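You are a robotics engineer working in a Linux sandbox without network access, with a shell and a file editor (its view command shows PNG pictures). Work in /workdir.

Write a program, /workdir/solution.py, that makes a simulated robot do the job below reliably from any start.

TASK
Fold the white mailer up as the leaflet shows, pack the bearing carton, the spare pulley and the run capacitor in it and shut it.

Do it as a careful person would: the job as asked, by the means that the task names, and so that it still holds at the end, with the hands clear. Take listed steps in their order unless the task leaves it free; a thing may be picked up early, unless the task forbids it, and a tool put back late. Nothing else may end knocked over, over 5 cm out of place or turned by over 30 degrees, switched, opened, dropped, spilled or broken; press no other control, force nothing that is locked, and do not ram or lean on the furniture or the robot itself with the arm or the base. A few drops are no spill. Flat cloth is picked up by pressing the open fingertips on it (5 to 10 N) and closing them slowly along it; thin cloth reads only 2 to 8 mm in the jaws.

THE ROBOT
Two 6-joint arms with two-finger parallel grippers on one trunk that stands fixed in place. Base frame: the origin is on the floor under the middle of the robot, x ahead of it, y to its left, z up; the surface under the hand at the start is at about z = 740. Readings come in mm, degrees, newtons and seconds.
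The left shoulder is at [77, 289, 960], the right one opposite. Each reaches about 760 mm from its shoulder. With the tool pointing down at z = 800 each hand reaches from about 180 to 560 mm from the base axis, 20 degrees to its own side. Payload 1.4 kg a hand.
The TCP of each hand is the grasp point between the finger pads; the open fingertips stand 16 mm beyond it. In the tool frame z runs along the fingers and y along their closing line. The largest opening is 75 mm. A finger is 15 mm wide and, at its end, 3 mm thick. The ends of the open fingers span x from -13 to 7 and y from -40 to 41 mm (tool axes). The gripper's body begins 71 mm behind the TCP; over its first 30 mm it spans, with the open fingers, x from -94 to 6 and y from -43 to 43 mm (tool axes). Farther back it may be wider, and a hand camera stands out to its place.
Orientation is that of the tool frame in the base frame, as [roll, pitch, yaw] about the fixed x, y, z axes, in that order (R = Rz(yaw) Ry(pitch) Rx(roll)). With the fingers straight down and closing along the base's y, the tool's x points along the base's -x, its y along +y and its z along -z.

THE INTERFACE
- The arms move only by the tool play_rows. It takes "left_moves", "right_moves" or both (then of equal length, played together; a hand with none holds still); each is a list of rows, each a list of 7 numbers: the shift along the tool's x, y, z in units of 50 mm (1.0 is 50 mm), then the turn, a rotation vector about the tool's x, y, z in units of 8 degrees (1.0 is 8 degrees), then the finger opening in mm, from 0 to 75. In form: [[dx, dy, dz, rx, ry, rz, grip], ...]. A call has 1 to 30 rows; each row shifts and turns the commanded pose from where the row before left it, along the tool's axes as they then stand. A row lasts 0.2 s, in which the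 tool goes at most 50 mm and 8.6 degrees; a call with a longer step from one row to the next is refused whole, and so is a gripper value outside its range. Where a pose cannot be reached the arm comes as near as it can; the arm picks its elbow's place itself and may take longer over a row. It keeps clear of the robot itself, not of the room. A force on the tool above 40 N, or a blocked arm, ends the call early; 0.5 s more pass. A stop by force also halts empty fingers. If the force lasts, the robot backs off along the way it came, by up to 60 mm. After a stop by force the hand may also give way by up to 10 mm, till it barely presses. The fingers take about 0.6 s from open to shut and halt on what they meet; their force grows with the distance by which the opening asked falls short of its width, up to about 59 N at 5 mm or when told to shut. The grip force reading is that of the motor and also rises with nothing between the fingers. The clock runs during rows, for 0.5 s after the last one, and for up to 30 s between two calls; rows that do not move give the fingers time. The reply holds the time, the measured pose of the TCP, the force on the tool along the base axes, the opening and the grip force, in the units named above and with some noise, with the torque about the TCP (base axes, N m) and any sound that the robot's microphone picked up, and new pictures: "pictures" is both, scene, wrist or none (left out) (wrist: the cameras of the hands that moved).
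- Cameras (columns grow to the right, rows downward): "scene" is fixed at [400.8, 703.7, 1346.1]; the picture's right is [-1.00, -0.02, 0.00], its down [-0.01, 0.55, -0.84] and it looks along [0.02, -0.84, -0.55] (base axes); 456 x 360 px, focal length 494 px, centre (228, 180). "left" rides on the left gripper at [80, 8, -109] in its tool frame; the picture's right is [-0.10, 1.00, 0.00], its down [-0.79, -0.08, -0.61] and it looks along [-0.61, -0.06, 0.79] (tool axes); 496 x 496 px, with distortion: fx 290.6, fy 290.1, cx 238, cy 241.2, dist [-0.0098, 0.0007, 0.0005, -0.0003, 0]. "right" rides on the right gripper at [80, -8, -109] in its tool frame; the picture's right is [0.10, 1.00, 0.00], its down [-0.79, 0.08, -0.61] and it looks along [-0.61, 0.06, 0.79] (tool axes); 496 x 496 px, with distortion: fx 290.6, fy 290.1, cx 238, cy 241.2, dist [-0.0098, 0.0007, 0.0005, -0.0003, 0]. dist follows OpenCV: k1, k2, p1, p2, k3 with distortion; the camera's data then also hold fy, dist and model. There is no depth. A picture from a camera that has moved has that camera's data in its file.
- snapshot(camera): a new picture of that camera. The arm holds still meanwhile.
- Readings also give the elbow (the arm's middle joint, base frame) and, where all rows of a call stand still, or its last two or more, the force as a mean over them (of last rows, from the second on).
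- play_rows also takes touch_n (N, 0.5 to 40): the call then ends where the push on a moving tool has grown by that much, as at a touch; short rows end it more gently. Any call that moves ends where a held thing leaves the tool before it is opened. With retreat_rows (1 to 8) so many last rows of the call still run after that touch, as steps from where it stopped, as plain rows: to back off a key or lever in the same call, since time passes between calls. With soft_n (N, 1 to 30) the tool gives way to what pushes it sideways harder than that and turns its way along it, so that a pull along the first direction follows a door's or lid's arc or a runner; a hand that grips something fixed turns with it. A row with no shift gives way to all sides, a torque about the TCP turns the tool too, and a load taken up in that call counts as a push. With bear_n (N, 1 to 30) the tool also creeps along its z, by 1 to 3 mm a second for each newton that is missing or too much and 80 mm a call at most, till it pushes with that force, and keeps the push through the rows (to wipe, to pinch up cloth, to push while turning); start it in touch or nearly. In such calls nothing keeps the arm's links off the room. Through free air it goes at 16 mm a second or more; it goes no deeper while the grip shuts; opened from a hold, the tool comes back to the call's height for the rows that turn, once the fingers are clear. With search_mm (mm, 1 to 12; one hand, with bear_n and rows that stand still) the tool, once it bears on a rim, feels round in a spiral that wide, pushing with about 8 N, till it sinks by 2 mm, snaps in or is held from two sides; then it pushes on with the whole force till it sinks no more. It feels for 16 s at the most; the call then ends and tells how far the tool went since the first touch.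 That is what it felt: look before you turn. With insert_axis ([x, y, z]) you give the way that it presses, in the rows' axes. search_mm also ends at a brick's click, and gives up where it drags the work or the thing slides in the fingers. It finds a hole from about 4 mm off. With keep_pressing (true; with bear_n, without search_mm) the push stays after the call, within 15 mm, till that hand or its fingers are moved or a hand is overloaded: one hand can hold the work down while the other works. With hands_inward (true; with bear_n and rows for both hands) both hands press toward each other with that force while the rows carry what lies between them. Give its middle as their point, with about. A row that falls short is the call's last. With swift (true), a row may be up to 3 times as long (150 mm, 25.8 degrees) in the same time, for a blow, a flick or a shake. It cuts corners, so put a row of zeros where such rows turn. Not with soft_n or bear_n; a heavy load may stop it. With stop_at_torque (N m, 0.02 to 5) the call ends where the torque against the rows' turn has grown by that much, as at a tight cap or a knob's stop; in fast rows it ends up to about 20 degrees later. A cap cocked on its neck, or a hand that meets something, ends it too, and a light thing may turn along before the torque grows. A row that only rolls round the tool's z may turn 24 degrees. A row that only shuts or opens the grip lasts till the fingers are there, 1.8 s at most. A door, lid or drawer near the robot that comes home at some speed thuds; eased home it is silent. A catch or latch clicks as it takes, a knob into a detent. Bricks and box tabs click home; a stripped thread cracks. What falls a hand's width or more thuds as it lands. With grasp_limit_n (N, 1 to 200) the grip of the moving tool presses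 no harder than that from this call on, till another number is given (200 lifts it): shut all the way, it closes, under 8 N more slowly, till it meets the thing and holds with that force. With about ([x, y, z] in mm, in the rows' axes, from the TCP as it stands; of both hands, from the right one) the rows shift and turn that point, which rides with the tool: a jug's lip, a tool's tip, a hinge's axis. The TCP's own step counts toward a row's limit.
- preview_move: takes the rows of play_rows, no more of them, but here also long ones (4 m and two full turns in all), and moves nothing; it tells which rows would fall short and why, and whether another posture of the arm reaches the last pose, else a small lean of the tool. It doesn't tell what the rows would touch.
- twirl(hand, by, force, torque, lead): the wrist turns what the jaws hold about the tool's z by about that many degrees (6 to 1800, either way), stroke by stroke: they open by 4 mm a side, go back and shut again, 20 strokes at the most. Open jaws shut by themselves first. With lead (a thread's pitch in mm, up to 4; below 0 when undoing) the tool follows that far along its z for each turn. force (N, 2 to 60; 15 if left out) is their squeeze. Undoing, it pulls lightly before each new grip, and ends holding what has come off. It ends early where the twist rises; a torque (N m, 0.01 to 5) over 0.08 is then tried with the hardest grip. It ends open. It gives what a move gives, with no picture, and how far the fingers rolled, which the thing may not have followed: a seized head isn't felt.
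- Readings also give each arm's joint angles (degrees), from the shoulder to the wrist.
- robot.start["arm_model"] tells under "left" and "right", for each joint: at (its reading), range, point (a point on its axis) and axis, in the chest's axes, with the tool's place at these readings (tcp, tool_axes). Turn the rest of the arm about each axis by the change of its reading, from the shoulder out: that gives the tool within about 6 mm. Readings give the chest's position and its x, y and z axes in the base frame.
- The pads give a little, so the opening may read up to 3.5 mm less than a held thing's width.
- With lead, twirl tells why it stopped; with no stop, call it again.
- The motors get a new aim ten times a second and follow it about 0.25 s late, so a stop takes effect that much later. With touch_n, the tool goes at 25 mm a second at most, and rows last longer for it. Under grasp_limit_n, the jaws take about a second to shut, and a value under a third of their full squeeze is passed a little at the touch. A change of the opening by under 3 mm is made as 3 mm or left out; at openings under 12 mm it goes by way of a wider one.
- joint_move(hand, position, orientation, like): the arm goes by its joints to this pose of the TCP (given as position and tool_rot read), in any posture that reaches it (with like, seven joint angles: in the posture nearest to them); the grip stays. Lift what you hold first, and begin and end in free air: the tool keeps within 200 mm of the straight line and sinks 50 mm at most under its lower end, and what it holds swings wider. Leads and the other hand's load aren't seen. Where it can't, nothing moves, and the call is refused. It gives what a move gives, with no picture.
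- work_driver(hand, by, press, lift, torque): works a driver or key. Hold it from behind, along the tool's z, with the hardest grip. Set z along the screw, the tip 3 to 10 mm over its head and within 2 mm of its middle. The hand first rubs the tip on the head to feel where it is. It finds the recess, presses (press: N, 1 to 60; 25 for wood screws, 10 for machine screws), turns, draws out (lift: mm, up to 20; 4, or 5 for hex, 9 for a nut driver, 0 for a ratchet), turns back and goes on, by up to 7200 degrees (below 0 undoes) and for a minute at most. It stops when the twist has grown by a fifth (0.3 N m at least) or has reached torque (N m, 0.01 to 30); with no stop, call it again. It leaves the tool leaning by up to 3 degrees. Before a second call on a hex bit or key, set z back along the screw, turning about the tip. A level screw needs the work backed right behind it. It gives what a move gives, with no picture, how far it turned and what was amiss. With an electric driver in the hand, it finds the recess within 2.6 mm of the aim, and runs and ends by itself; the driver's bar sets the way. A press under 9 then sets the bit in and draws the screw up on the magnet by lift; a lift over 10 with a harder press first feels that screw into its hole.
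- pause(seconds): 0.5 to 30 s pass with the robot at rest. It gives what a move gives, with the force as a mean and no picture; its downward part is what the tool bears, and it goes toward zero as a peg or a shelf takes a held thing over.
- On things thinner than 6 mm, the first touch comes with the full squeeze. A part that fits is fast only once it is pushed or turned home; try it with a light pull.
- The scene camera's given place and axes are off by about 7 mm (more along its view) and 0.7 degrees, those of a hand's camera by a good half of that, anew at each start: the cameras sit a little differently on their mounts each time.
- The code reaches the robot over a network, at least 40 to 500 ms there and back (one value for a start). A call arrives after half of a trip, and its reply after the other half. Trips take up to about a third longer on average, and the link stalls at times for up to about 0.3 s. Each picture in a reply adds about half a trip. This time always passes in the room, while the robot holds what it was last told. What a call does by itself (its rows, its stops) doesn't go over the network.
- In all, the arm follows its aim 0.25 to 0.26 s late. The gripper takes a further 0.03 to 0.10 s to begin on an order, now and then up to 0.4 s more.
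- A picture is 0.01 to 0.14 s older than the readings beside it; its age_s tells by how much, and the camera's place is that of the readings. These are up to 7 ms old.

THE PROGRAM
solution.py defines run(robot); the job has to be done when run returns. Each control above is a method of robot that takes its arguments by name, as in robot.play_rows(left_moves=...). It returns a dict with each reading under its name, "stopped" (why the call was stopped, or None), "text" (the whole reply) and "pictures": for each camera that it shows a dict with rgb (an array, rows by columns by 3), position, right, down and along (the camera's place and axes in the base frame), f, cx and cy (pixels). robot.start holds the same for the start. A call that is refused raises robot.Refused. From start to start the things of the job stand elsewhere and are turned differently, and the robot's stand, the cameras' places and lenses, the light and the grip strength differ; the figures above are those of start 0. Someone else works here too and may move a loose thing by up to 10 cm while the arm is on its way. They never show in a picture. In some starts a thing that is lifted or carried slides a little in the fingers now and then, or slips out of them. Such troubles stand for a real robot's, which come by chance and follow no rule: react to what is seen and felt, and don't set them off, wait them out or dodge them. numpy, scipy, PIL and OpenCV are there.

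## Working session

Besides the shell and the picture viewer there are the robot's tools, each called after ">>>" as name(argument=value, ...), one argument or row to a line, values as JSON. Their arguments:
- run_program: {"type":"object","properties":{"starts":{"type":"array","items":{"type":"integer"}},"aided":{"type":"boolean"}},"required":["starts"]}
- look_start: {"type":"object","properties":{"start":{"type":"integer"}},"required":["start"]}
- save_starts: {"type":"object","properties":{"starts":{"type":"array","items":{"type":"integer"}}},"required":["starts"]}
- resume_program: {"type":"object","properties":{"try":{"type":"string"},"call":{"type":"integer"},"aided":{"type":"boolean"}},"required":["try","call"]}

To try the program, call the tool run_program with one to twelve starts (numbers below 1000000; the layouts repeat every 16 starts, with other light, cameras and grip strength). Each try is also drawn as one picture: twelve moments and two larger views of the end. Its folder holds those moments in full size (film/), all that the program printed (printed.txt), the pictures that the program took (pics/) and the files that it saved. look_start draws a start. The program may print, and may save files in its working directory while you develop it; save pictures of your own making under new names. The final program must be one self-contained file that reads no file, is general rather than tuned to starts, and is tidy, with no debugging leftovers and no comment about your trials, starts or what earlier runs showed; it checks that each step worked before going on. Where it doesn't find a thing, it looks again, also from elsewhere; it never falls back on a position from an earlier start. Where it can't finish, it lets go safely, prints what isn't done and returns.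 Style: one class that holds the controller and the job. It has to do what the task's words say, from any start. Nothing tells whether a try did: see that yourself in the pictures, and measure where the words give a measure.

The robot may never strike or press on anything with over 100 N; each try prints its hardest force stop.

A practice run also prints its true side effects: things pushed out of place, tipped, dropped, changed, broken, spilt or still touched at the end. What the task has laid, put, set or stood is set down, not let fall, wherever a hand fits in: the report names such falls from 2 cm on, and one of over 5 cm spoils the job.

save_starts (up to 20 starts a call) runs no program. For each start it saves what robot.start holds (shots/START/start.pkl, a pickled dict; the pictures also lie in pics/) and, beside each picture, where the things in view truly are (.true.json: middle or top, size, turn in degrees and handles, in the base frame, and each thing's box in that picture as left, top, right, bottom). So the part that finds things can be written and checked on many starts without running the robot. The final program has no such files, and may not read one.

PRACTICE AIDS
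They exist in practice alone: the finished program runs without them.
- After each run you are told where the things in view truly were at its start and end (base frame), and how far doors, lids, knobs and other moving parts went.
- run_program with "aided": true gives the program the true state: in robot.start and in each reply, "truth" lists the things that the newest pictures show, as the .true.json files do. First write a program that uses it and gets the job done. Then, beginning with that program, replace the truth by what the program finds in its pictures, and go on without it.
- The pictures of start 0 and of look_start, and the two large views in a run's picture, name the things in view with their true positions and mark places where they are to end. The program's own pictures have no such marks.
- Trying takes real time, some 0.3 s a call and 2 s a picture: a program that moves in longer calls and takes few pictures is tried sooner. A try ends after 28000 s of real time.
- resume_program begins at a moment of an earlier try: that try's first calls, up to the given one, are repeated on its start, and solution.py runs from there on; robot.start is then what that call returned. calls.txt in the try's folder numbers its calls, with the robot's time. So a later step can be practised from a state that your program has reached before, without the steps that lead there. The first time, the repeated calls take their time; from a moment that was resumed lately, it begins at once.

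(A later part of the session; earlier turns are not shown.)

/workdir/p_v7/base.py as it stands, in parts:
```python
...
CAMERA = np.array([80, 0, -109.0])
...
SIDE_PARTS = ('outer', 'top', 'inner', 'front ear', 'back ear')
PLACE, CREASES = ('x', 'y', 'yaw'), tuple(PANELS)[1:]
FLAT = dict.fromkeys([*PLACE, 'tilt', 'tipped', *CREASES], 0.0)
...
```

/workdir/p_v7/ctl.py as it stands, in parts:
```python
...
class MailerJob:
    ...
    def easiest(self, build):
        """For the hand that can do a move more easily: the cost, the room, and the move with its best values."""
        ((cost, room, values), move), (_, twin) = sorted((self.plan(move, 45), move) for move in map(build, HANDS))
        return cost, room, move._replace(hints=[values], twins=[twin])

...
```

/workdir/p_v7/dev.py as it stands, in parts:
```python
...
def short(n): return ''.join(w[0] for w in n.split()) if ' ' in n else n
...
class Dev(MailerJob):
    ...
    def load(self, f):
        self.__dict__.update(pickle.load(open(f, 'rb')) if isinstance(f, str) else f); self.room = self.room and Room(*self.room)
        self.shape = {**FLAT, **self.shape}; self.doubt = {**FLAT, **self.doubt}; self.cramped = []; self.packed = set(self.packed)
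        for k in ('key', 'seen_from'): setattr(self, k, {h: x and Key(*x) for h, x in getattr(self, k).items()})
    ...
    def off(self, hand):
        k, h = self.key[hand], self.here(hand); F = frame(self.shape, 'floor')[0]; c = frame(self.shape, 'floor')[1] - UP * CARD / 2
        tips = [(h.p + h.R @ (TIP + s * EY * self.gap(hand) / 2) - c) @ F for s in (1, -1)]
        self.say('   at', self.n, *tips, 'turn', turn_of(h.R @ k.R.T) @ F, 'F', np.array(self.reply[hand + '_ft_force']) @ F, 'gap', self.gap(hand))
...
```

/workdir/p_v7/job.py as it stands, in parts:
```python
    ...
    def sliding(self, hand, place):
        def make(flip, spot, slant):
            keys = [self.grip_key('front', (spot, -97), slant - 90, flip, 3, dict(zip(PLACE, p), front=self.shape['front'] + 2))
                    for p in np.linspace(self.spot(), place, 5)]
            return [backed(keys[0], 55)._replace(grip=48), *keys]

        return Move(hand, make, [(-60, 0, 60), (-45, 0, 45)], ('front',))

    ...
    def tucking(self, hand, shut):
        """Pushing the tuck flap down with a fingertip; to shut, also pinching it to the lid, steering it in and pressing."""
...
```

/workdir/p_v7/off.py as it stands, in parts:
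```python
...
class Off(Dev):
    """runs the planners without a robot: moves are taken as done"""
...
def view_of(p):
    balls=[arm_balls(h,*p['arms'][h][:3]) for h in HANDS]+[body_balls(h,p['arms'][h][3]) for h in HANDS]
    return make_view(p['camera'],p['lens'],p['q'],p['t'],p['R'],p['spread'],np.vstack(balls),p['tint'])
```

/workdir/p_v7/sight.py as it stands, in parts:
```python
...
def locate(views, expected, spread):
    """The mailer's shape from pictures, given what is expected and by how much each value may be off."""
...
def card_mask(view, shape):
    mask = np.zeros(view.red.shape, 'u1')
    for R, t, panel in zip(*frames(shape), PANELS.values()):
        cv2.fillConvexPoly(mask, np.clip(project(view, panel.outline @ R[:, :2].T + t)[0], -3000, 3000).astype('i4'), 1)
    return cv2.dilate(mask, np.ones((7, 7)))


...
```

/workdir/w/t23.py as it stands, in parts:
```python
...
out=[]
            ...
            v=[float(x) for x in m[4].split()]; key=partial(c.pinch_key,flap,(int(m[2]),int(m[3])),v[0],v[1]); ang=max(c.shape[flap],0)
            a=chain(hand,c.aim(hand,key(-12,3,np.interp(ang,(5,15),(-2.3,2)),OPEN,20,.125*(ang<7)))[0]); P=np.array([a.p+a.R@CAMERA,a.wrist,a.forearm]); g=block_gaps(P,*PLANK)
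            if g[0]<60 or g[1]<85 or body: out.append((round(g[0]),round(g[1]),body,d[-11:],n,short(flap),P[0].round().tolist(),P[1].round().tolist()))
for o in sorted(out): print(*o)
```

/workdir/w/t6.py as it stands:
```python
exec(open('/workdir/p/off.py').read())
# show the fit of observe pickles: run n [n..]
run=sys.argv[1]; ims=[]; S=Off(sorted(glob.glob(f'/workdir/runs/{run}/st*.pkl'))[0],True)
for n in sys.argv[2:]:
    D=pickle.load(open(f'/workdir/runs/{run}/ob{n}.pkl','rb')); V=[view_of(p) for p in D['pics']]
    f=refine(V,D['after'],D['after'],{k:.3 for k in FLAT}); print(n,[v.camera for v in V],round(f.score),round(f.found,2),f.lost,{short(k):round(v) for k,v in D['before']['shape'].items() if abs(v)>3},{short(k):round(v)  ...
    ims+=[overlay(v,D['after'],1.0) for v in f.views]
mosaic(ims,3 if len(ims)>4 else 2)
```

```bash
cd /workdir; python3 - <<'E'
s=open('w/t23.py').read()
s=s.replace("P=np.array([a.p+a.R@CAMERA,a.wrist,a.forearm])","P=np.array([a.p+a.R@CAMERA,a.wrist,a.forearm,a.p+a.R@(50,0,-114),a.p+a.R@(20,0,-118),a.p+a.R@(50,0,-135),a.p+a.R@(80,20,-125),a.p+a.R@(80,-20,-125),a.wrist+62*a.wrist_axis])")
s=s.replace("if g[0]<60 or g[1]<85 or body: out.append((round(g[0]),round(g[1]),body,d[-11:],n,short(flap),P[0].round().tolist(),P[1].round().tolist()))","if g[0]<45 or g[1]<75 or body: out.append((round(g[5]),body,g.round().astype(int).tolist(),short(flap)))")
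open('w/t23.py','w').write(s)
E
python3 w/t23.py; python3 w/t6.py 059_start41 453
```

```text
8 4 [40, 69, 102, 27, 31, 8, 28, 21, 131] rbe
12 2 [38, 64, 103, 27, 31, 12, 29, 19, 125] rbe
14 2 [40, 68, 104, 30, 34, 14, 31, 21, 129] rbe
14 3 [41, 67, 103, 30, 34, 14, 32, 23, 129] rbe
15 3 [42, 66, 103, 31, 34, 15, 33, 23, 128] rbe
16 3 [42, 69, 104, 32, 36, 16, 33, 23, 131] rbe
17 3 [42, 70, 105, 32, 36, 17, 33, 23, 132] rbe
18 0 [38, 61, 84, 34, 39, 18, 29, 22, 93] front
18 2 [39, 70, 102, 32, 37, 18, 31, 21, 131] rbe
19 2 [44, 73, 105, 34, 39, 19, 35, 25, 134] rbe
20 4 [39, 92, 111, 34, 48, 20, 27, 21, 153] rbe
21 2 [38, 77, 108, 33, 41, 21, 32, 19, 139] rbe
22 2 [44, 75, 108, 36, 42, 22, 37, 26, 137] rbe
26 1 [42, 94, 118, 39, 52, 26, 35, 23, 155] rbe
28 0 [40, 85, 113, 38, 48, 28, 36, 20, 147] rbe
30 0 [40, 88, 115, 40, 51, 30, 38, 20, 150] rbe
33 0 [41, 100, 120, 43, 58, 33, 36, 21, 162] rbe
33 0 [42, 65, 86, 43, 48, 33, 45, 19, 97] front
33 0 [43, 102, 126, 44, 59, 33, 38, 22, 163] rbe
35 0 [45, 108, 133, 47, 63, 35, 24, 39, 165] lbe
37 0 [40, 99, 127, 44, 57, 37, 42, 16, 161] rbe
39 0 [41, 107, 129, 47, 62, 39, 40, 19, 169] rbe
39 0 [44, 97, 125, 46, 59, 39, 45, 20, 159] rbe
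39 0 [44, 105, 125, 48, 63, 39, 42, 21, 167] rbe
39 0 [44, 109, 133, 49, 65, 39, 42, 22, 170] rbe
41 0 [42, 73, 93, 47, 54, 41, 51, 17, 104] front
41 0 [42, 111, 132, 49, 66, 41, 40, 19, 173] rbe
46 0 [39, 93, 109, 50, 63, 46, 49, 16, 124] front
48 0 [45, 118, 140, 54, 72, 48, 47, 21, 180] rbe
54 0 [43, 103, 119, 55, 69, 54, 57, 22, 136] front
57 0 [41, 101, 128, 55, 68, 57, 25, 61, 146] front
57 0 [42, 101, 128, 55, 68, 57, 25, 61, 146] front
60 0 [44, 109, 128, 59, 74, 60, 27, 62, 147] front
61 0 [44, 109, 127, 59, 74, 61, 28, 63, 147] front
61 0 [44, 110, 128, 59, 74, 61, 28, 62, 147] front
61 0 [45, 110, 128, 59, 74, 61, 28, 63, 147] front
62 0 [44, 112, 141, 59, 74, 62, 29, 64, 168] front
122 2 [137, 69, 105, 120, 102, 122, 122, 154, 129] rbe
125 0 [144, 67, 92, 125, 106, 125, 128, 159, 126] rbe
127 0 [146, 67, 92, 127, 107, 127, 131, 161, 125] rbe
141 0 [164, 70, 99, 141, 118, 141, 177, 151, 123] lbe
144 0 [168, 69, 99, 143, 119, 144, 179, 156, 122] lbe
453 ['right', 'left', 'right', 'right', 'right'] 0 0.19 ['front', 'lid', 'tuck', 'left outer', 'left top', 'left inner', 'left wing', 'right front ear', 'right back ear', 'right outer', 'right wing'] {'x': 411, 'y': -159, 'yaw': -100, 'front': 88, 'back': 89, 'lfe': 90, 'lbe': 90, 'lo': 90, 'lt': 90, 'li': 90, 'rfe': 90, 'rbe': 90, 'ro': 90, 'rt': 90, 'ri': 90} {'x': 411, 'y': -159, 'yaw': -100, 'front': 88, 'back': 89, 'lfe': 90, 'lbe': 90, 'lo': 90, 'lt': 90, 'li': 90, 'rfe': 90, 'rbe': 90, 'ro': 90, 'rt': 90, 'ri': 90}
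```

View /workdir/w/v.png

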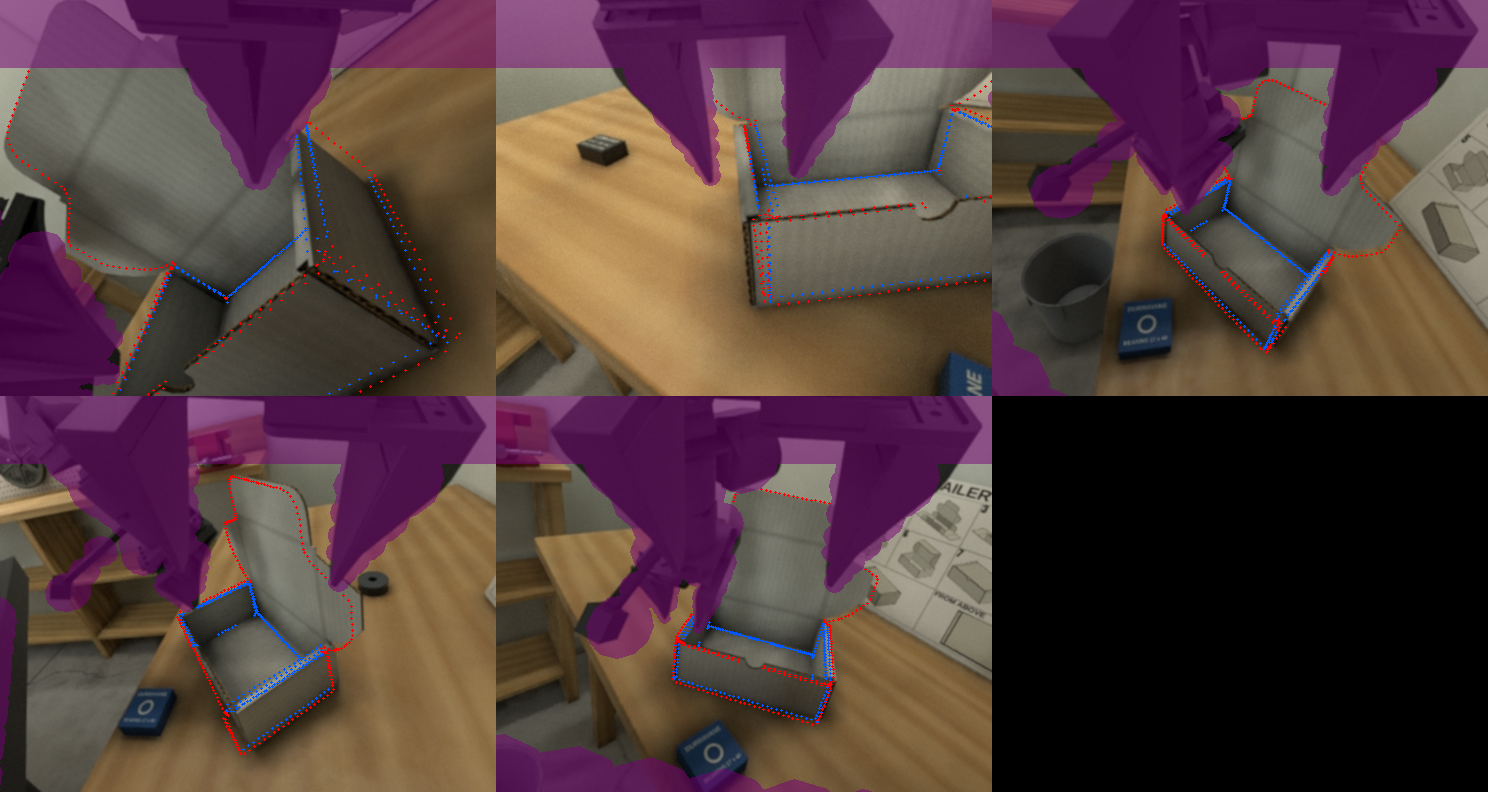

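```bash
cd /workdir; sed -n 1,300p p/sight.py
```

```text
# ---------------------------------------------------------------- pictures

def ramp(value, low, high):
    return np.clip((value - low) / (high - low), 0, 1)


def project(view, points):
    """Pixels and depths of points."""
    local = (points - view.t) @ view.R
    depth = np.maximum(local[..., 2], 1)
    x, y = local[..., 0] / depth, local[..., 1] / depth
    k1, k2, p1, p2 = view.lens.get('dist', np.zeros(4))[:4]
    r2 = np.minimum(x * x + y * y, 4)
    radial = 1 + r2 * (k1 + k2 * r2)
    u = x * radial + 2 * p1 * x * y + p2 * (r2 + 2 * x * x)
    v = y * radial + 2 * p2 * x * y + p1 * (r2 + 2 * y * y)
    f = view.lens['f']
    return np.stack([f * u + view.lens['cx'], view.lens.get('fy', f) * v + view.lens['cy']], -1), depth


def look_up(image, pixels, outside=0):
    """The values of an image (or a stack of images in its last axis) at pixels."""
    u, v = np.rint(pixels[..., 0]).astype(int), np.rint(pixels[..., 1]).astype(int)
    rows, columns = image.shape[:2]
    return np.where((u >= 0) & (u < columns) & (v >= 0) & (v < rows), image[v % rows, u % columns], outside)


def camera_axes(picture):
    U, _, V = np.linalg.svd(np.c_[picture['right'], picture['down'], picture['along']])
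    return U @ V


def make_view(camera, picture, q, t, R, spread, balls, tint):
    """A picture with its camera's true pose, sorted into table, card and dark things.

    `spread` is the doubt about that pose (mm, degrees), `balls` the robot, `tint` the colour of the card.
    """
    view = SimpleNamespace(camera=camera, lens=picture, q=q, t=t, R=R, spread=np.repeat(spread, 3), strengths={})
    log = np.log(cv2.GaussianBlur(picture['rgb'].astype('f4'), (0, 0), 0.7) + 8)
    view.red, view.blue = log[..., 0], log[..., 2]
    view.warmth = cv2.GaussianBlur(view.red - view.blue, (0, 0), 1) - tint
    view.wood = ramp(view.warmth, 0.22, 0.4)
    view.light = ramp(log[..., 1], np.log(58), np.log(80))
    view.card = (1 - view.wood) * view.light * ramp(view.warmth, -0.5, -0.3)
    view.robot = np.full(view.red.shape, 1e4, 'f4')
    local = (balls[:, :3] - t) @ R
    ring = np.c_[cos(np.arange(0, 360, 30)), sin(np.arange(0, 360, 30))]
    for i in np.argsort(-local[:, 2]):
        centre, radius = balls[i, :3], balls[i, 3] + 2 + local[i, 2] / 150
        if local[i, 2] > radius + 10:
            outline = project(view, centre + radius * ring @ axes(centre - t, R[:, 0])[:, :2].T)[0]
            cv2.fillConvexPoly(view.robot, np.clip(outline, -3000, 3000).astype('i4'), float(local[i, 2]))
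    if camera in HANDS:
        view.robot[round(picture['cy'] + 0.3 * picture['f']):] = 0
    return view


# ---------------------------------------------------------------- seeing the mailer

def rim():
    """Points along the panels' borders: panel, place, the way out, and the crease there (0 at a cut edge)."""
    found = []
    for name, panel in PANELS.items():
        for a, b in zip(panel.outline, np.roll(panel.outline, -1, 0)):
            length = np.linalg.norm(b - a)
            out, count = np.r_[(b - a)[::-1] * (1, -1) / length, 0], round(length / 6)
            for t in (np.arange(count) + 0.5) / max(count, 1):
                point = np.r_[a + (b - a) * t, 0]
                beside = list(PANELS)[(BORDERS @ (*(point + out * 0.5)[:2], 1)).max(1).argmin()]
                crease = INDEX[name] if beside == panel.parent else INDEX[beside] * (PANELS[beside].parent == name)
                notch = name == 'front' and abs(point[0]) < 14 and not crease
                tab = 'inner' in name and abs(point[0]) > 223 and 17 < abs(point[1]) < 45
                if not notch and not tab:
                    found.append((INDEX[name], point, out, crease))
    return [np.array(column) for column in zip(*found)]


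def carries(name, other):
    """Whether a crease moves the other panel."""
    return other is not None and (other == name or carries(name, PANELS[other].parent))


RIM_PANEL, RIM_POINT, RIM_OUT, RIM_CREASE = rim()
CARRIES = np.array([[carries(name, other) for name in PANELS] for other in PANELS])
Edges = namedtuple('Edges', 'panel point pixel normal faint weight')
Fit = namedtuple('Fit', 'score shape doubt views found lost')
DIRECTIONS = 16


def hits(shape, eye, points):
    """Where the rays from an eye through points meet each panel, in mm beyond the point (nan for a miss)."""
    Rs, ts = frames(shape)
    origin, rays = (eye - ts[:, None]) @ Rs, (points - eye) @ Rs
    share = -origin[..., 2] / np.where(rays[..., 2] == 0, 1e-9, rays[..., 2])
    met = origin[..., :2] + rays[..., :2] * share[..., None]
    inside = (BORDERS[..., :2] @ met.transpose(0, 2, 1) + BORDERS[..., 2:]).max(1) < 0
    return np.where(inside & (share > 0), (share - 1) * np.linalg.norm(points - eye, axis=1), np.nan)


def edges(shape, view):
    """The edges that a camera should see.  Their normals point from the card to its darker side, unless faint."""
    Rs, ts = frames(shape)
    R = Rs[RIM_PANEL]
    point, out = np.einsum('nij,nj->ni', R, RIM_POINT) + ts[RIM_PANEL], np.einsum('nij,nj->ni', R, RIM_OUT)
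    ray = (view.t - point) / np.linalg.norm(view.t - point, axis=1)[:, None]
    facing = np.sum(ray * R[..., 2], 1)
    face = R[..., 2] * np.sign(facing)[:, None] * CARD / 2
    cut = RIM_CREASE == 0
    fold = np.array([0, *(shape[name] for name in CREASES)])[RIM_CREASE] * np.sign(facing)
    point = point - out * np.clip(fold / 60, -1.1, 1.5)[:, None]
    band = cut & (np.sum(ray * out, 1) * CARD * view.lens['f'] > 1.2 * np.linalg.norm(view.t - point, axis=1))
    beyond = hits(shape, view.t, point + np.where(band[:, None], -face, face) + out)
    beyond[RIM_PANEL, np.arange(len(point))] = np.nan
    seen = ~(beyond < np.where(RIM_CREASE == np.arange(len(Rs))[:, None], -5, -1)).any(0) & (cut | (np.abs(fold) > 25))
    backed_by_card = ~np.isnan(beyond).all(0)
    near, far = np.flatnonzero(seen), np.flatnonzero(seen & band & backed_by_card)
    i, side = np.r_[near, far], np.r_[np.ones(len(near)), -np.ones(len(far))][:, None]
    point, along = point[i] + face[i] * side, np.cross(out[i], face[i]) * 2 / CARD
    pixel, depth = project(view, point)
    tangent = project(view, point + along)[0] - pixel
    size = np.linalg.norm(tangent, axis=1) + 1e-9
    normal = tangent[:, ::-1] * (1, -1) / size[:, None]
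    width = np.sum(normal * (project(view, point + np.where(side > 0, out[i], face[i]))[0] - pixel), 1)
    normal *= np.where(width < 0, -1, 1)[:, None]
    weight = np.minimum(size, 1.3) * np.where(side[:, 0] > 0, ramp(np.abs(width), 0.05, 0.25), 0.6)
    keep = (look_up(view.robot, pixel) > depth) & (depth > 40) & (weight > 0.05) & (point[:, 2] > TABLE - 2)
    return Edges(*(a[keep] for a in (RIM_PANEL[i], point, pixel, normal, (backed_by_card & ~band)[i], weight)))


def strength(step, card, wood, faint):
    """How well a fall in brightness suits an edge of the card, given what lies on its inner side."""
    return card * np.where(faint, 0.5 * ramp(np.abs(step), 0.02, 0.09) - 0.1, ramp(step, 0.03, 0.17) - 0.3) - 0.7 * wood


def strength_maps(view, slack):
    """For each direction and kind of edge, the best strength within some pixels, at half the picture's size."""
    if slack not in view.strengths:
        if slack > 1:
            kernel = cv2.getStructuringElement(cv2.MORPH_ELLIPSE, (slack + 1, slack + 1))
            maps = [cv2.GaussianBlur(cv2.dilate(m, kernel), (0, 0), slack / 4) for m in strength_maps(view, 1)]
        else:
            gx, gy = (cv2.Sobel(view.blue, -1, *order, scale=-1 / 8) for order in ((1, 0), (0, 1)))
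            maps = []
            for faint in (False, True):
                for a in np.arange(DIRECTIONS) * 360 / DIRECTIONS:
                    c, s = float(cos(a)), float(sin(a))
                    step = gx * c + gy * s
                    step = np.sign(step) * np.maximum(np.abs(step) - 0.7 * np.abs(gy * c - gx * s), 0)
                    card, wood = (np.roll(m, (round(3 * s), round(3 * c)), (0, 1)) for m in (view.card, view.wood))
                    m = cv2.dilate(strength(step, card, wood, faint), np.ones((3, 3)))
                    maps.append(cv2.blur(m, (3, 3))[::2, ::2])
        view.strengths[slack] = np.array(maps, 'f4')
    return view.strengths[slack]


def scores(view, e, pixels, slack):
    """How well the edges suit the picture where they fall on these pixels, give or take `slack` mm."""
    scale = view.lens['f'] / np.median(project(view, e.point)[1]) if len(e.point) else 1
    maps = strength_maps(view, int(2 ** np.clip(np.rint(np.log2(slack * scale)), 0, 4)))
    kind = np.rint(np.arctan2(*e.normal.T[::-1]) / (2 * np.pi) * DIRECTIONS).astype(int) % DIRECTIONS + DIRECTIONS * e.faint
    u, v = (np.clip(np.rint(pixels[..., k] / 2).astype(int), 0, maps.shape[2 - k] - 1) for k in (0, 1))
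    return (maps[kind, v, u] * (look_up(view.robot, pixels) > 400)) @ e.weight


def score(views, shape, slack):
    return sum(scores(view, e, e.pixel, slack) for view in views for e in [edges(shape, view)])


def search_place(views, shape, reach, twist, step, count=1):
    """The best few places for the mailer within a reach and a twist of where it is thought to be."""
    line = np.arange(-(reach // step), reach // step + 1) * step
    shifts = np.array([(x, y, 0) for x in line for y in line if np.hypot(x, y) <= reach + step / 2], 'f4')
    yaws = np.arange(-(twist // (step * 0.45)), twist // (step * 0.45) + 1) * step * 0.45 + shape['yaw']
    table = np.zeros((len(yaws), len(shifts)))
    for row, yaw in zip(table, yaws):
        for view in views:
            e = edges({**shape, 'yaw': yaw}, view)
            e = Edges(*(a[::1 + (len(shifts) > 150) * len(e.point) // 120] for a in e))
            row += scores(view, e, project(view, e.point + shifts[:, None])[0], step * 0.7)
    found = []
    for _ in range(count):
        i, j = np.unravel_index(table.argmax(), table.shape)
        found.append({**shape, 'x': shape['x'] + shifts[j, 0], 'y': shape['y'] + shifts[j, 1], 'yaw': yaws[i]})
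        table[np.ix_(np.abs(wrap(yaws - yaws[i])) < step, np.linalg.norm(shifts - shifts[j], axis=1) < 2.5 * step)] = -1e9
    return found


def search_crease(views, shape, name, expected, spread):
    """The shape with one crease at the angle that suits the pictures best."""
    angles = [a for a in expected + np.arange(-(spread * 2.5 // 4), spread * 2.5 // 4 + 1) * 4 if -30 - 32 * ('wing' in name) < a < 106]
    best = max(angles or [expected], key=lambda a: score(views, {**shape, name: a}, 2.5) - ((a - expected) / spread) ** 2 / 2)
    return {**shape, name: best}


def match(view, e, reach):
    """For each edge, the way along its normal to the best edge in the picture, and that one's strength."""
    offsets = np.arange(-reach - 4, reach + 4.01, 0.5)
    pixels = (e.pixel[:, None, None] + e.normal[:, None, None] * offsets[:, None, None]
              + (e.normal[:, ::-1] * (1, -1))[:, None, None] * np.array([-1.5, 0, 1.5])[:, None])
    blue = map_coordinates(view.blue, [pixels[..., 1], pixels[..., 0]], order=1, mode='nearest').mean(2)
    inner, middle = pixels[:, 2:-14, 1], pixels[:, 8:-8, 1]
    bright = np.exp(blue)
    slope = bright[:, 7:-9] - bright[:, 9:-7]
    slope = np.where(e.faint[:, None], np.abs(slope), slope)
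    fit = strength((blue[:, 6:-10] - blue[:, 10:-6]) / 2, look_up(view.card, inner), look_up(view.wood, inner), e.faint[:, None])
    peak = (slope >= np.roll(slope, 1, 1)) & (slope >= np.roll(slope, -1, 1)) & (look_up(view.robot, middle) > 400)
    peak[:, [0, -1]] = False
    fit = fit * peak
    k, n = np.clip((fit * (1 - 0.3 * np.abs(offsets[8:-8]) / reach)).argmax(1), 1, fit.shape[1] - 2), np.arange(len(fit))
    a, b, c = (slope[n, k + j] for j in (-1, 0, 1))
    return offsets[8:-8][k] + 0.5 * np.clip((a - c) / (2 * (a - 2 * b + c) - 1e-6), -1, 1), np.maximum(fit[n, k], 0)


def levers(shape, view, e):
    """Pixels that the edges move per mm or degree of the shape's values and of the camera's pose."""
    pull = np.array([np.sum((project(view, e.point + d * 0.1)[0] - e.pixel) * e.normal, 1) * 10 for d in np.eye(3)]).T

    def about(point):
        return np.radians(np.cross(e.point - point, pull))

    Rs, ts = frames(shape)
    columns = [pull[:, 0], pull[:, 1], about(ts[0])[:, 2], *np.zeros((2, len(pull)))]
    for i, (name, panel) in list(enumerate(PANELS.items()))[1:]:
        moved = CARRIES[e.panel, i] - shape['tipped'] * (name == 'back')
        columns.append(about(Rs[i] @ panel.hinge + ts[i]) @ Rs[i] @ cross(panel.out, UP) * moved)
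    return np.array(columns).T, -np.c_[pull, about(view.t)]


def refine(views, shape, expected, spread, reaches=(8, 5, 3, 3)):
    """Fit the shape and the cameras' poses to the edges.

    The fit holds the doubt left in the shape's values, the views with their poses corrected,
    the share of the sharp edges that were found, and the panels whose edges were not.
    """
    views, n = [copy(view) for view in views], len(FLAT)
    prior = 1 / np.r_[[spread[name] for name in FLAT], np.ravel([view.spread for view in views])] ** 2
    origin = np.array([expected[name] for name in FLAT])
    x = np.r_[np.array([shape[name] for name in FLAT]) - origin, np.zeros(6 * len(views))]
    for reach in reaches:
        parts = []
        for i, view in enumerate(views):
            e = edges(shape, view)
            miss, fit = match(view, e, reach)
            J = np.zeros((len(miss), len(x)))
            J[:, :n], J[:, n + 6 * i:n + 6 * i + 6] = levers(shape, view, e)
            lit = look_up(np.maximum(view.light, view.wood), e.pixel - 3 * e.normal)
            parts.append((J, miss, fit * e.weight, e.weight * ~e.faint * lit, e.panel))
        J, miss, weight, sharp, panel = (np.concatenate(a) for a in zip(*parts))
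        step = np.zeros(len(x))
        for width in (reach, reach / 2, reach / 3):
            w = weight / (1 + ((miss - J @ step) / width) ** 2) ** 2 / reach
            H = J.T @ (J * w[:, None]) + np.diag(prior)
            step = np.linalg.solve(H, J.T @ (w * miss) - prior * x)
        x += step
        shape = dict(zip(FLAT, origin + x[:n]))
        for i, view in enumerate(views):
            part = slice(n + 6 * i, n + 6 * i + 6)
            view.t, view.R = view.t + step[part][:3], turn(step[part][3:]) @ view.R
            view.information = J[:, part].T @ (J[:, part] * w[:, None])
    found = sharp * (weight > 0.1 * sharp) * (np.abs(miss - J @ step) < 2)
    lost = [name for name, i in INDEX.items() if i and found @ (panel == i) < 0.6 * (sharp @ (panel == i)) - 3]
    return Fit(score(views, shape, 1) - np.sum(prior * x * x) / 2, shape, dict(zip(FLAT, np.sqrt(np.diag(np.linalg.inv(H))))),
               views, found.sum() / (sharp.sum() + 5), lost)


def locate(views, expected, spread):
    """The mailer's shape from pictures, given what is expected and by how much each value may be off."""
    reach, twist = 2.5 * spread['x'], min(2.5 * spread['yaw'], 180)
    step = np.clip(reach / 7, 3, 14)
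    fits = []
    for shape in search_place(views, expected, reach, twist, step, 2 + int(step / 3)):
        shape = search_place(views, shape, step, step * 0.5, 2.5)[0]
        for name in CREASES:
            if spread[name] > 2.5:
                shape = search_crease(views, shape, name, expected[name], spread[name])
        fits.append(refine(views, shape, expected, spread))
    return max(fits, key=lambda fit: fit.score)


def recognise(views, expected, spread, fixed):
    """As `locate`, but ready for surprises: the mailer may have tipped or been moved, or a crease that is not fixed bent."""
    fit = locate(views, expected, spread)
    guesses = [expected] + [{**expected, 'tipped': 1 - expected['tipped']}] * int(12 < expected['back'] < 55)
    for least, width in ((0.7, 0), (0.6, 48), (0.4, 100)):
        if fit.found < least or (fit.lost and not width):
            wide = {**spread, 'x': width, 'y': width, 'yaw': width * 0.27} if width else spread
            for guess in guesses[not width:]:
                other = locate(views, guess, wide)
                if other.score > fit.score + 5 * bool(width):
                    fit, expected = other, guess
    lost = {name: 25 for name in CREASES if name not in fixed and any(carries(name, other) for other in fit.lost)}
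    if lost:
        bent = locate(views, {**expected, **{name: fit.shape[name] for name in PLACE}}, {**spread, **lost})
        fit = bent if bent.score > fit.score + 5 and len(bent.lost) <= len(fit.lost) else fit
    return fit


def sighting(fit):
```

```bash
cd /workdir; cat > w/t24.py <<'E'
exec(open('/workdir/p/off.py').read())
run=sys.argv[1]
for n in sys.argv[2:]:
    D=pickle.load(open(f'/workdir/runs/{run}/ob{n}.pkl','rb')); c=Off(D['before'],True); V=[view_of(p) for p in D['pics']]
    fixed=[f'{side} {part}' for side in c.latched for part in SIDE_PARTS]
    least={**{name:1 if name in fixed or abs(c.shape[name])<3 else 2.4 for name in CREASES},'x':7,'y':7,'yaw':2.5}; spread={name:max(c.doubt[name],least.get(name,0.01)) for name in FLAT}
    for vs in [[v] for v in V]+[V[:2],V[::-1][:4]]:
        f=locate(vs,c.shape,spread); v=f.views[0]; m=card_mask(v,f.shape)>0
        print(n,[v.camera[0] for v in vs],round(f.score),round(f.found,2),np.array([f.shape[k] for k in PLACE]),[short(l) for l in f.lost],'card',np.percentile(v.lens['rgb'][...,1][m],[10,50,90]),'warm',np.percentile(v.warmth[m],[10,50,90]).round(2).tolist())
E
python3 w/t24.py 059_start41 453
```

```text
453 ['r'] 45 0.26 [ 414.2 -151.9  -99.2] ['tuck', 'lt', 'lw', 'ro'] card [ 32.  71. 116.] warm [-0.03, -0.0, 0.21]
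453 ['l'] 80 0.63 [ 415.  -153.9  -99.3] ['lt', 'lw', 'rw'] card [ 41. 100. 148.] warm [-0.05, -0.01, 0.05]
453 ['r'] 38 0.5 [ 418.5 -161.6  -97.3] ['tuck', 'lt'] card [ 34.  87. 110.] warm [-0.03, 0.01, 0.15]
453 ['r'] 59 0.46 [ 416.  -162.1  -97.1] ['lt', 'lw', 'rbe', 'ro'] card [ 50.  98. 125.] warm [-0.02, 0.02, 0.27]
453 ['r'] 40 0.45 [ 416.7 -161.9  -97.2] ['tuck', 'rw'] card [ 33.  87. 112.] warm [-0.02, 0.01, 0.14]
453 ['r', 'l'] 120 0.48 [ 415.1 -150.3  -99.2] ['tuck', 'lt', 'lw', 'ro', 'rw'] card [ 32.  69. 115.] warm [-0.03, -0.0, 0.21]
453 ['r', 'r', 'r', 'l'] 177 0.49 [ 417.9 -161.4  -97.4] ['lid', 'tuck', 'lo', 'lt', 'lw', 'ro', 'rw'] card [ 33.  87. 112.] warm [-0.02, 0.01, 0.14]
```

```bash
cd /workdir; cat > w/t25.py <<'E'
exec(open('/workdir/p/off.py').read())
c=Off('/workdir/runs/059_start28/st600.pkl',True,False); print(c.room.back,c.room.origin)
for y,yaw in ((135,-84),(135,-105),(135,-65),(-135,-96)):
  print(y,yaw,[(x,round(c.shape.update(x=x,y=y,yaw=yaw) or c.easiest(lambda h:c.tucking(h,True))[1])) for x in (330,360,400,440,470,500,530)])
c.shape.update(x=441,y=136,yaw=-89)
for lid,tuck in ((0,36),(10,45),(20,49),(23,54),(40,60),(60,70)):
  c.shape.update(lid=lid,tuck=tuck); print(lid,tuck,round(c.easiest(lambda h:c.sliding(h,(396,135,-84)))[1]),round(c.easiest(c.holding_side)[1]))
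E
python3 w/t25.py; grep -h -A1 "tucking" runs/05[789]_*/out.txt | grep "^#" | awk '{print}' | cut -c1-70 | head -0; for f in runs/05[789]_*/out.txt; do awk '/plan . tucking/{t=1} t&&/^#/{match($0,/\[[^]]*\]/); p=substr($0,RSTART,RLENGTH); gsub(/ +/," ",p); l=match($0,/lid=[0-9]+/)?substr($0,RSTART+4,RLENGTH-4):0; k=match($0,/tuck=[0-9]+/)?substr($0,RSTART+5,RLENGTH-5):0; s=s p l "/" k} /SLIDE/&&t{s=s " SLIDE"} END{if(s)print s}' $f | cut -c1-200; done
```

```text
352.5 [280.   73.2 740. ]
135 -84 [(330, 4), (360, 7), (400, 7), (440, 6), (470, 5), (500, 5), (530, 2)]
135 -105 [(330, 3), (360, 7), (400, 6), (440, 5), (470, 2), (500, 2), (530, 2)]
135 -65 [(330, 4), (360, 7), (400, 7), (440, 6), (470, 6), (500, 5), (530, 5)]
-135 -96 [(330, 2), (360, 7), (400, 6), (440, 1), (470, -2), (500, 1), (530, -14)]
0 36 9 7
10 45 5 2
20 49 2 -1
23 54 -3 -1
40 60 -3 -6
60 70 -3 -3
[ 408 -156 -98]0/38[ 407 -156 -99]4/43[ 407 -156 -99]4/43[ 407 -156 -99]17/58[ 411 -155 -98]91/88
[393 136 -84]0/35[391 137 -83]4/47[391 137 -83]4/47[391 137 -83]7/55[391 137 -83]7/55[378 138 -81]91/89
[ 409 -150 -96]0/39[ 409 -150 -96]0/49[ 409 -150 -96]6/53[ 409 -150 -96]8/61[ 396 -151 -99]91/89
[ 420 -163 -101]0/35[ 420 -163 -101]14/56[ 414 -163 -102]91/88
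[ 392 -155 -99]0/36[ 392 -155 -99]12/56[ 380 -158 -100]91/89
[ 396 -161 -96]0/37[ 396 -161 -96]11/56[ 382 -163 -95]81/97[ 382 -163 -95]81/97 SLIDE[ 382 -163 -95]81/97 SLIDE[ 382 -163 -95]81/97 SLIDE[ 382 -163 -95]81/97 SLIDE[ 382 -163 -95]81/97 SLIDE[ 382 -163 
[ 402 -175 -92]0/37[ 402 -175 -91]16/56[ 395 -177 -91]91/88
[ 388 -173 -90]0/35[ 388 -173 -90]13/58[ 384 -174 -90]91/88
[ 404 -157 -95]0/36[ 404 -157 -95]13/59[ 397 -157 -96]91/88
[ 403 -130 -100]0/36[ 403 -130 -100]15/57[ 403 -130 -101]91/88
[ 418 -159 -100]0/34[ 418 -159 -101]13/56[ 407 -160 -102]91/88
[408 162 -84]0/34[400 162 -82]0/43[400 162 -82]0/43[398 163 -81]8/57[398 163 -81]8/57[384 165 -77]91/89
[ 417 -153 -94]3/43[ 417 -154 -94]12/57[ 417 -154 -94]12/57[ 392 -158 -96]91/89
[ 396 -176 -98]0/36[ 396 -176 -98]12/56[ 388 -177 -97]91/88
[406 142 -83]0/35[406 142 -83]13/58[406 142 -83]13/58[392 143 -81]91/89
[412 139 -85]0/36[430 138 -86]20/49[441 136 -89]23/54 SLIDE[441 136 -89]23/54 SLIDE[441 136 -89]23/54 SLIDE[441 136 -89]23/54 SLIDE[441 136 -89]23/54 SLIDE[441 136 -89]23/54 SLIDE[441 136 -89]23/54 SL
[410 139 -84]0/34[410 139 -84]11/57[410 139 -84]11/57[400 140 -82]91/88
[ 404 -139 -97]0/35[ 393 -139 -100]0/41[ 393 -139 -100]0/41[ 385 -138 -103]0/34[ 385 -138 -103]0/34[ 385 -138 -103]6/50[ 385 -138 -103]6/50[ 385 -138 -103]10/58[ 385 -138 -103]10/58[ 373 -136 -107]91/
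[ 411 -144 -97]4/43[ 411 -144 -97]14/58[ 407 -144 -98]91/88
```

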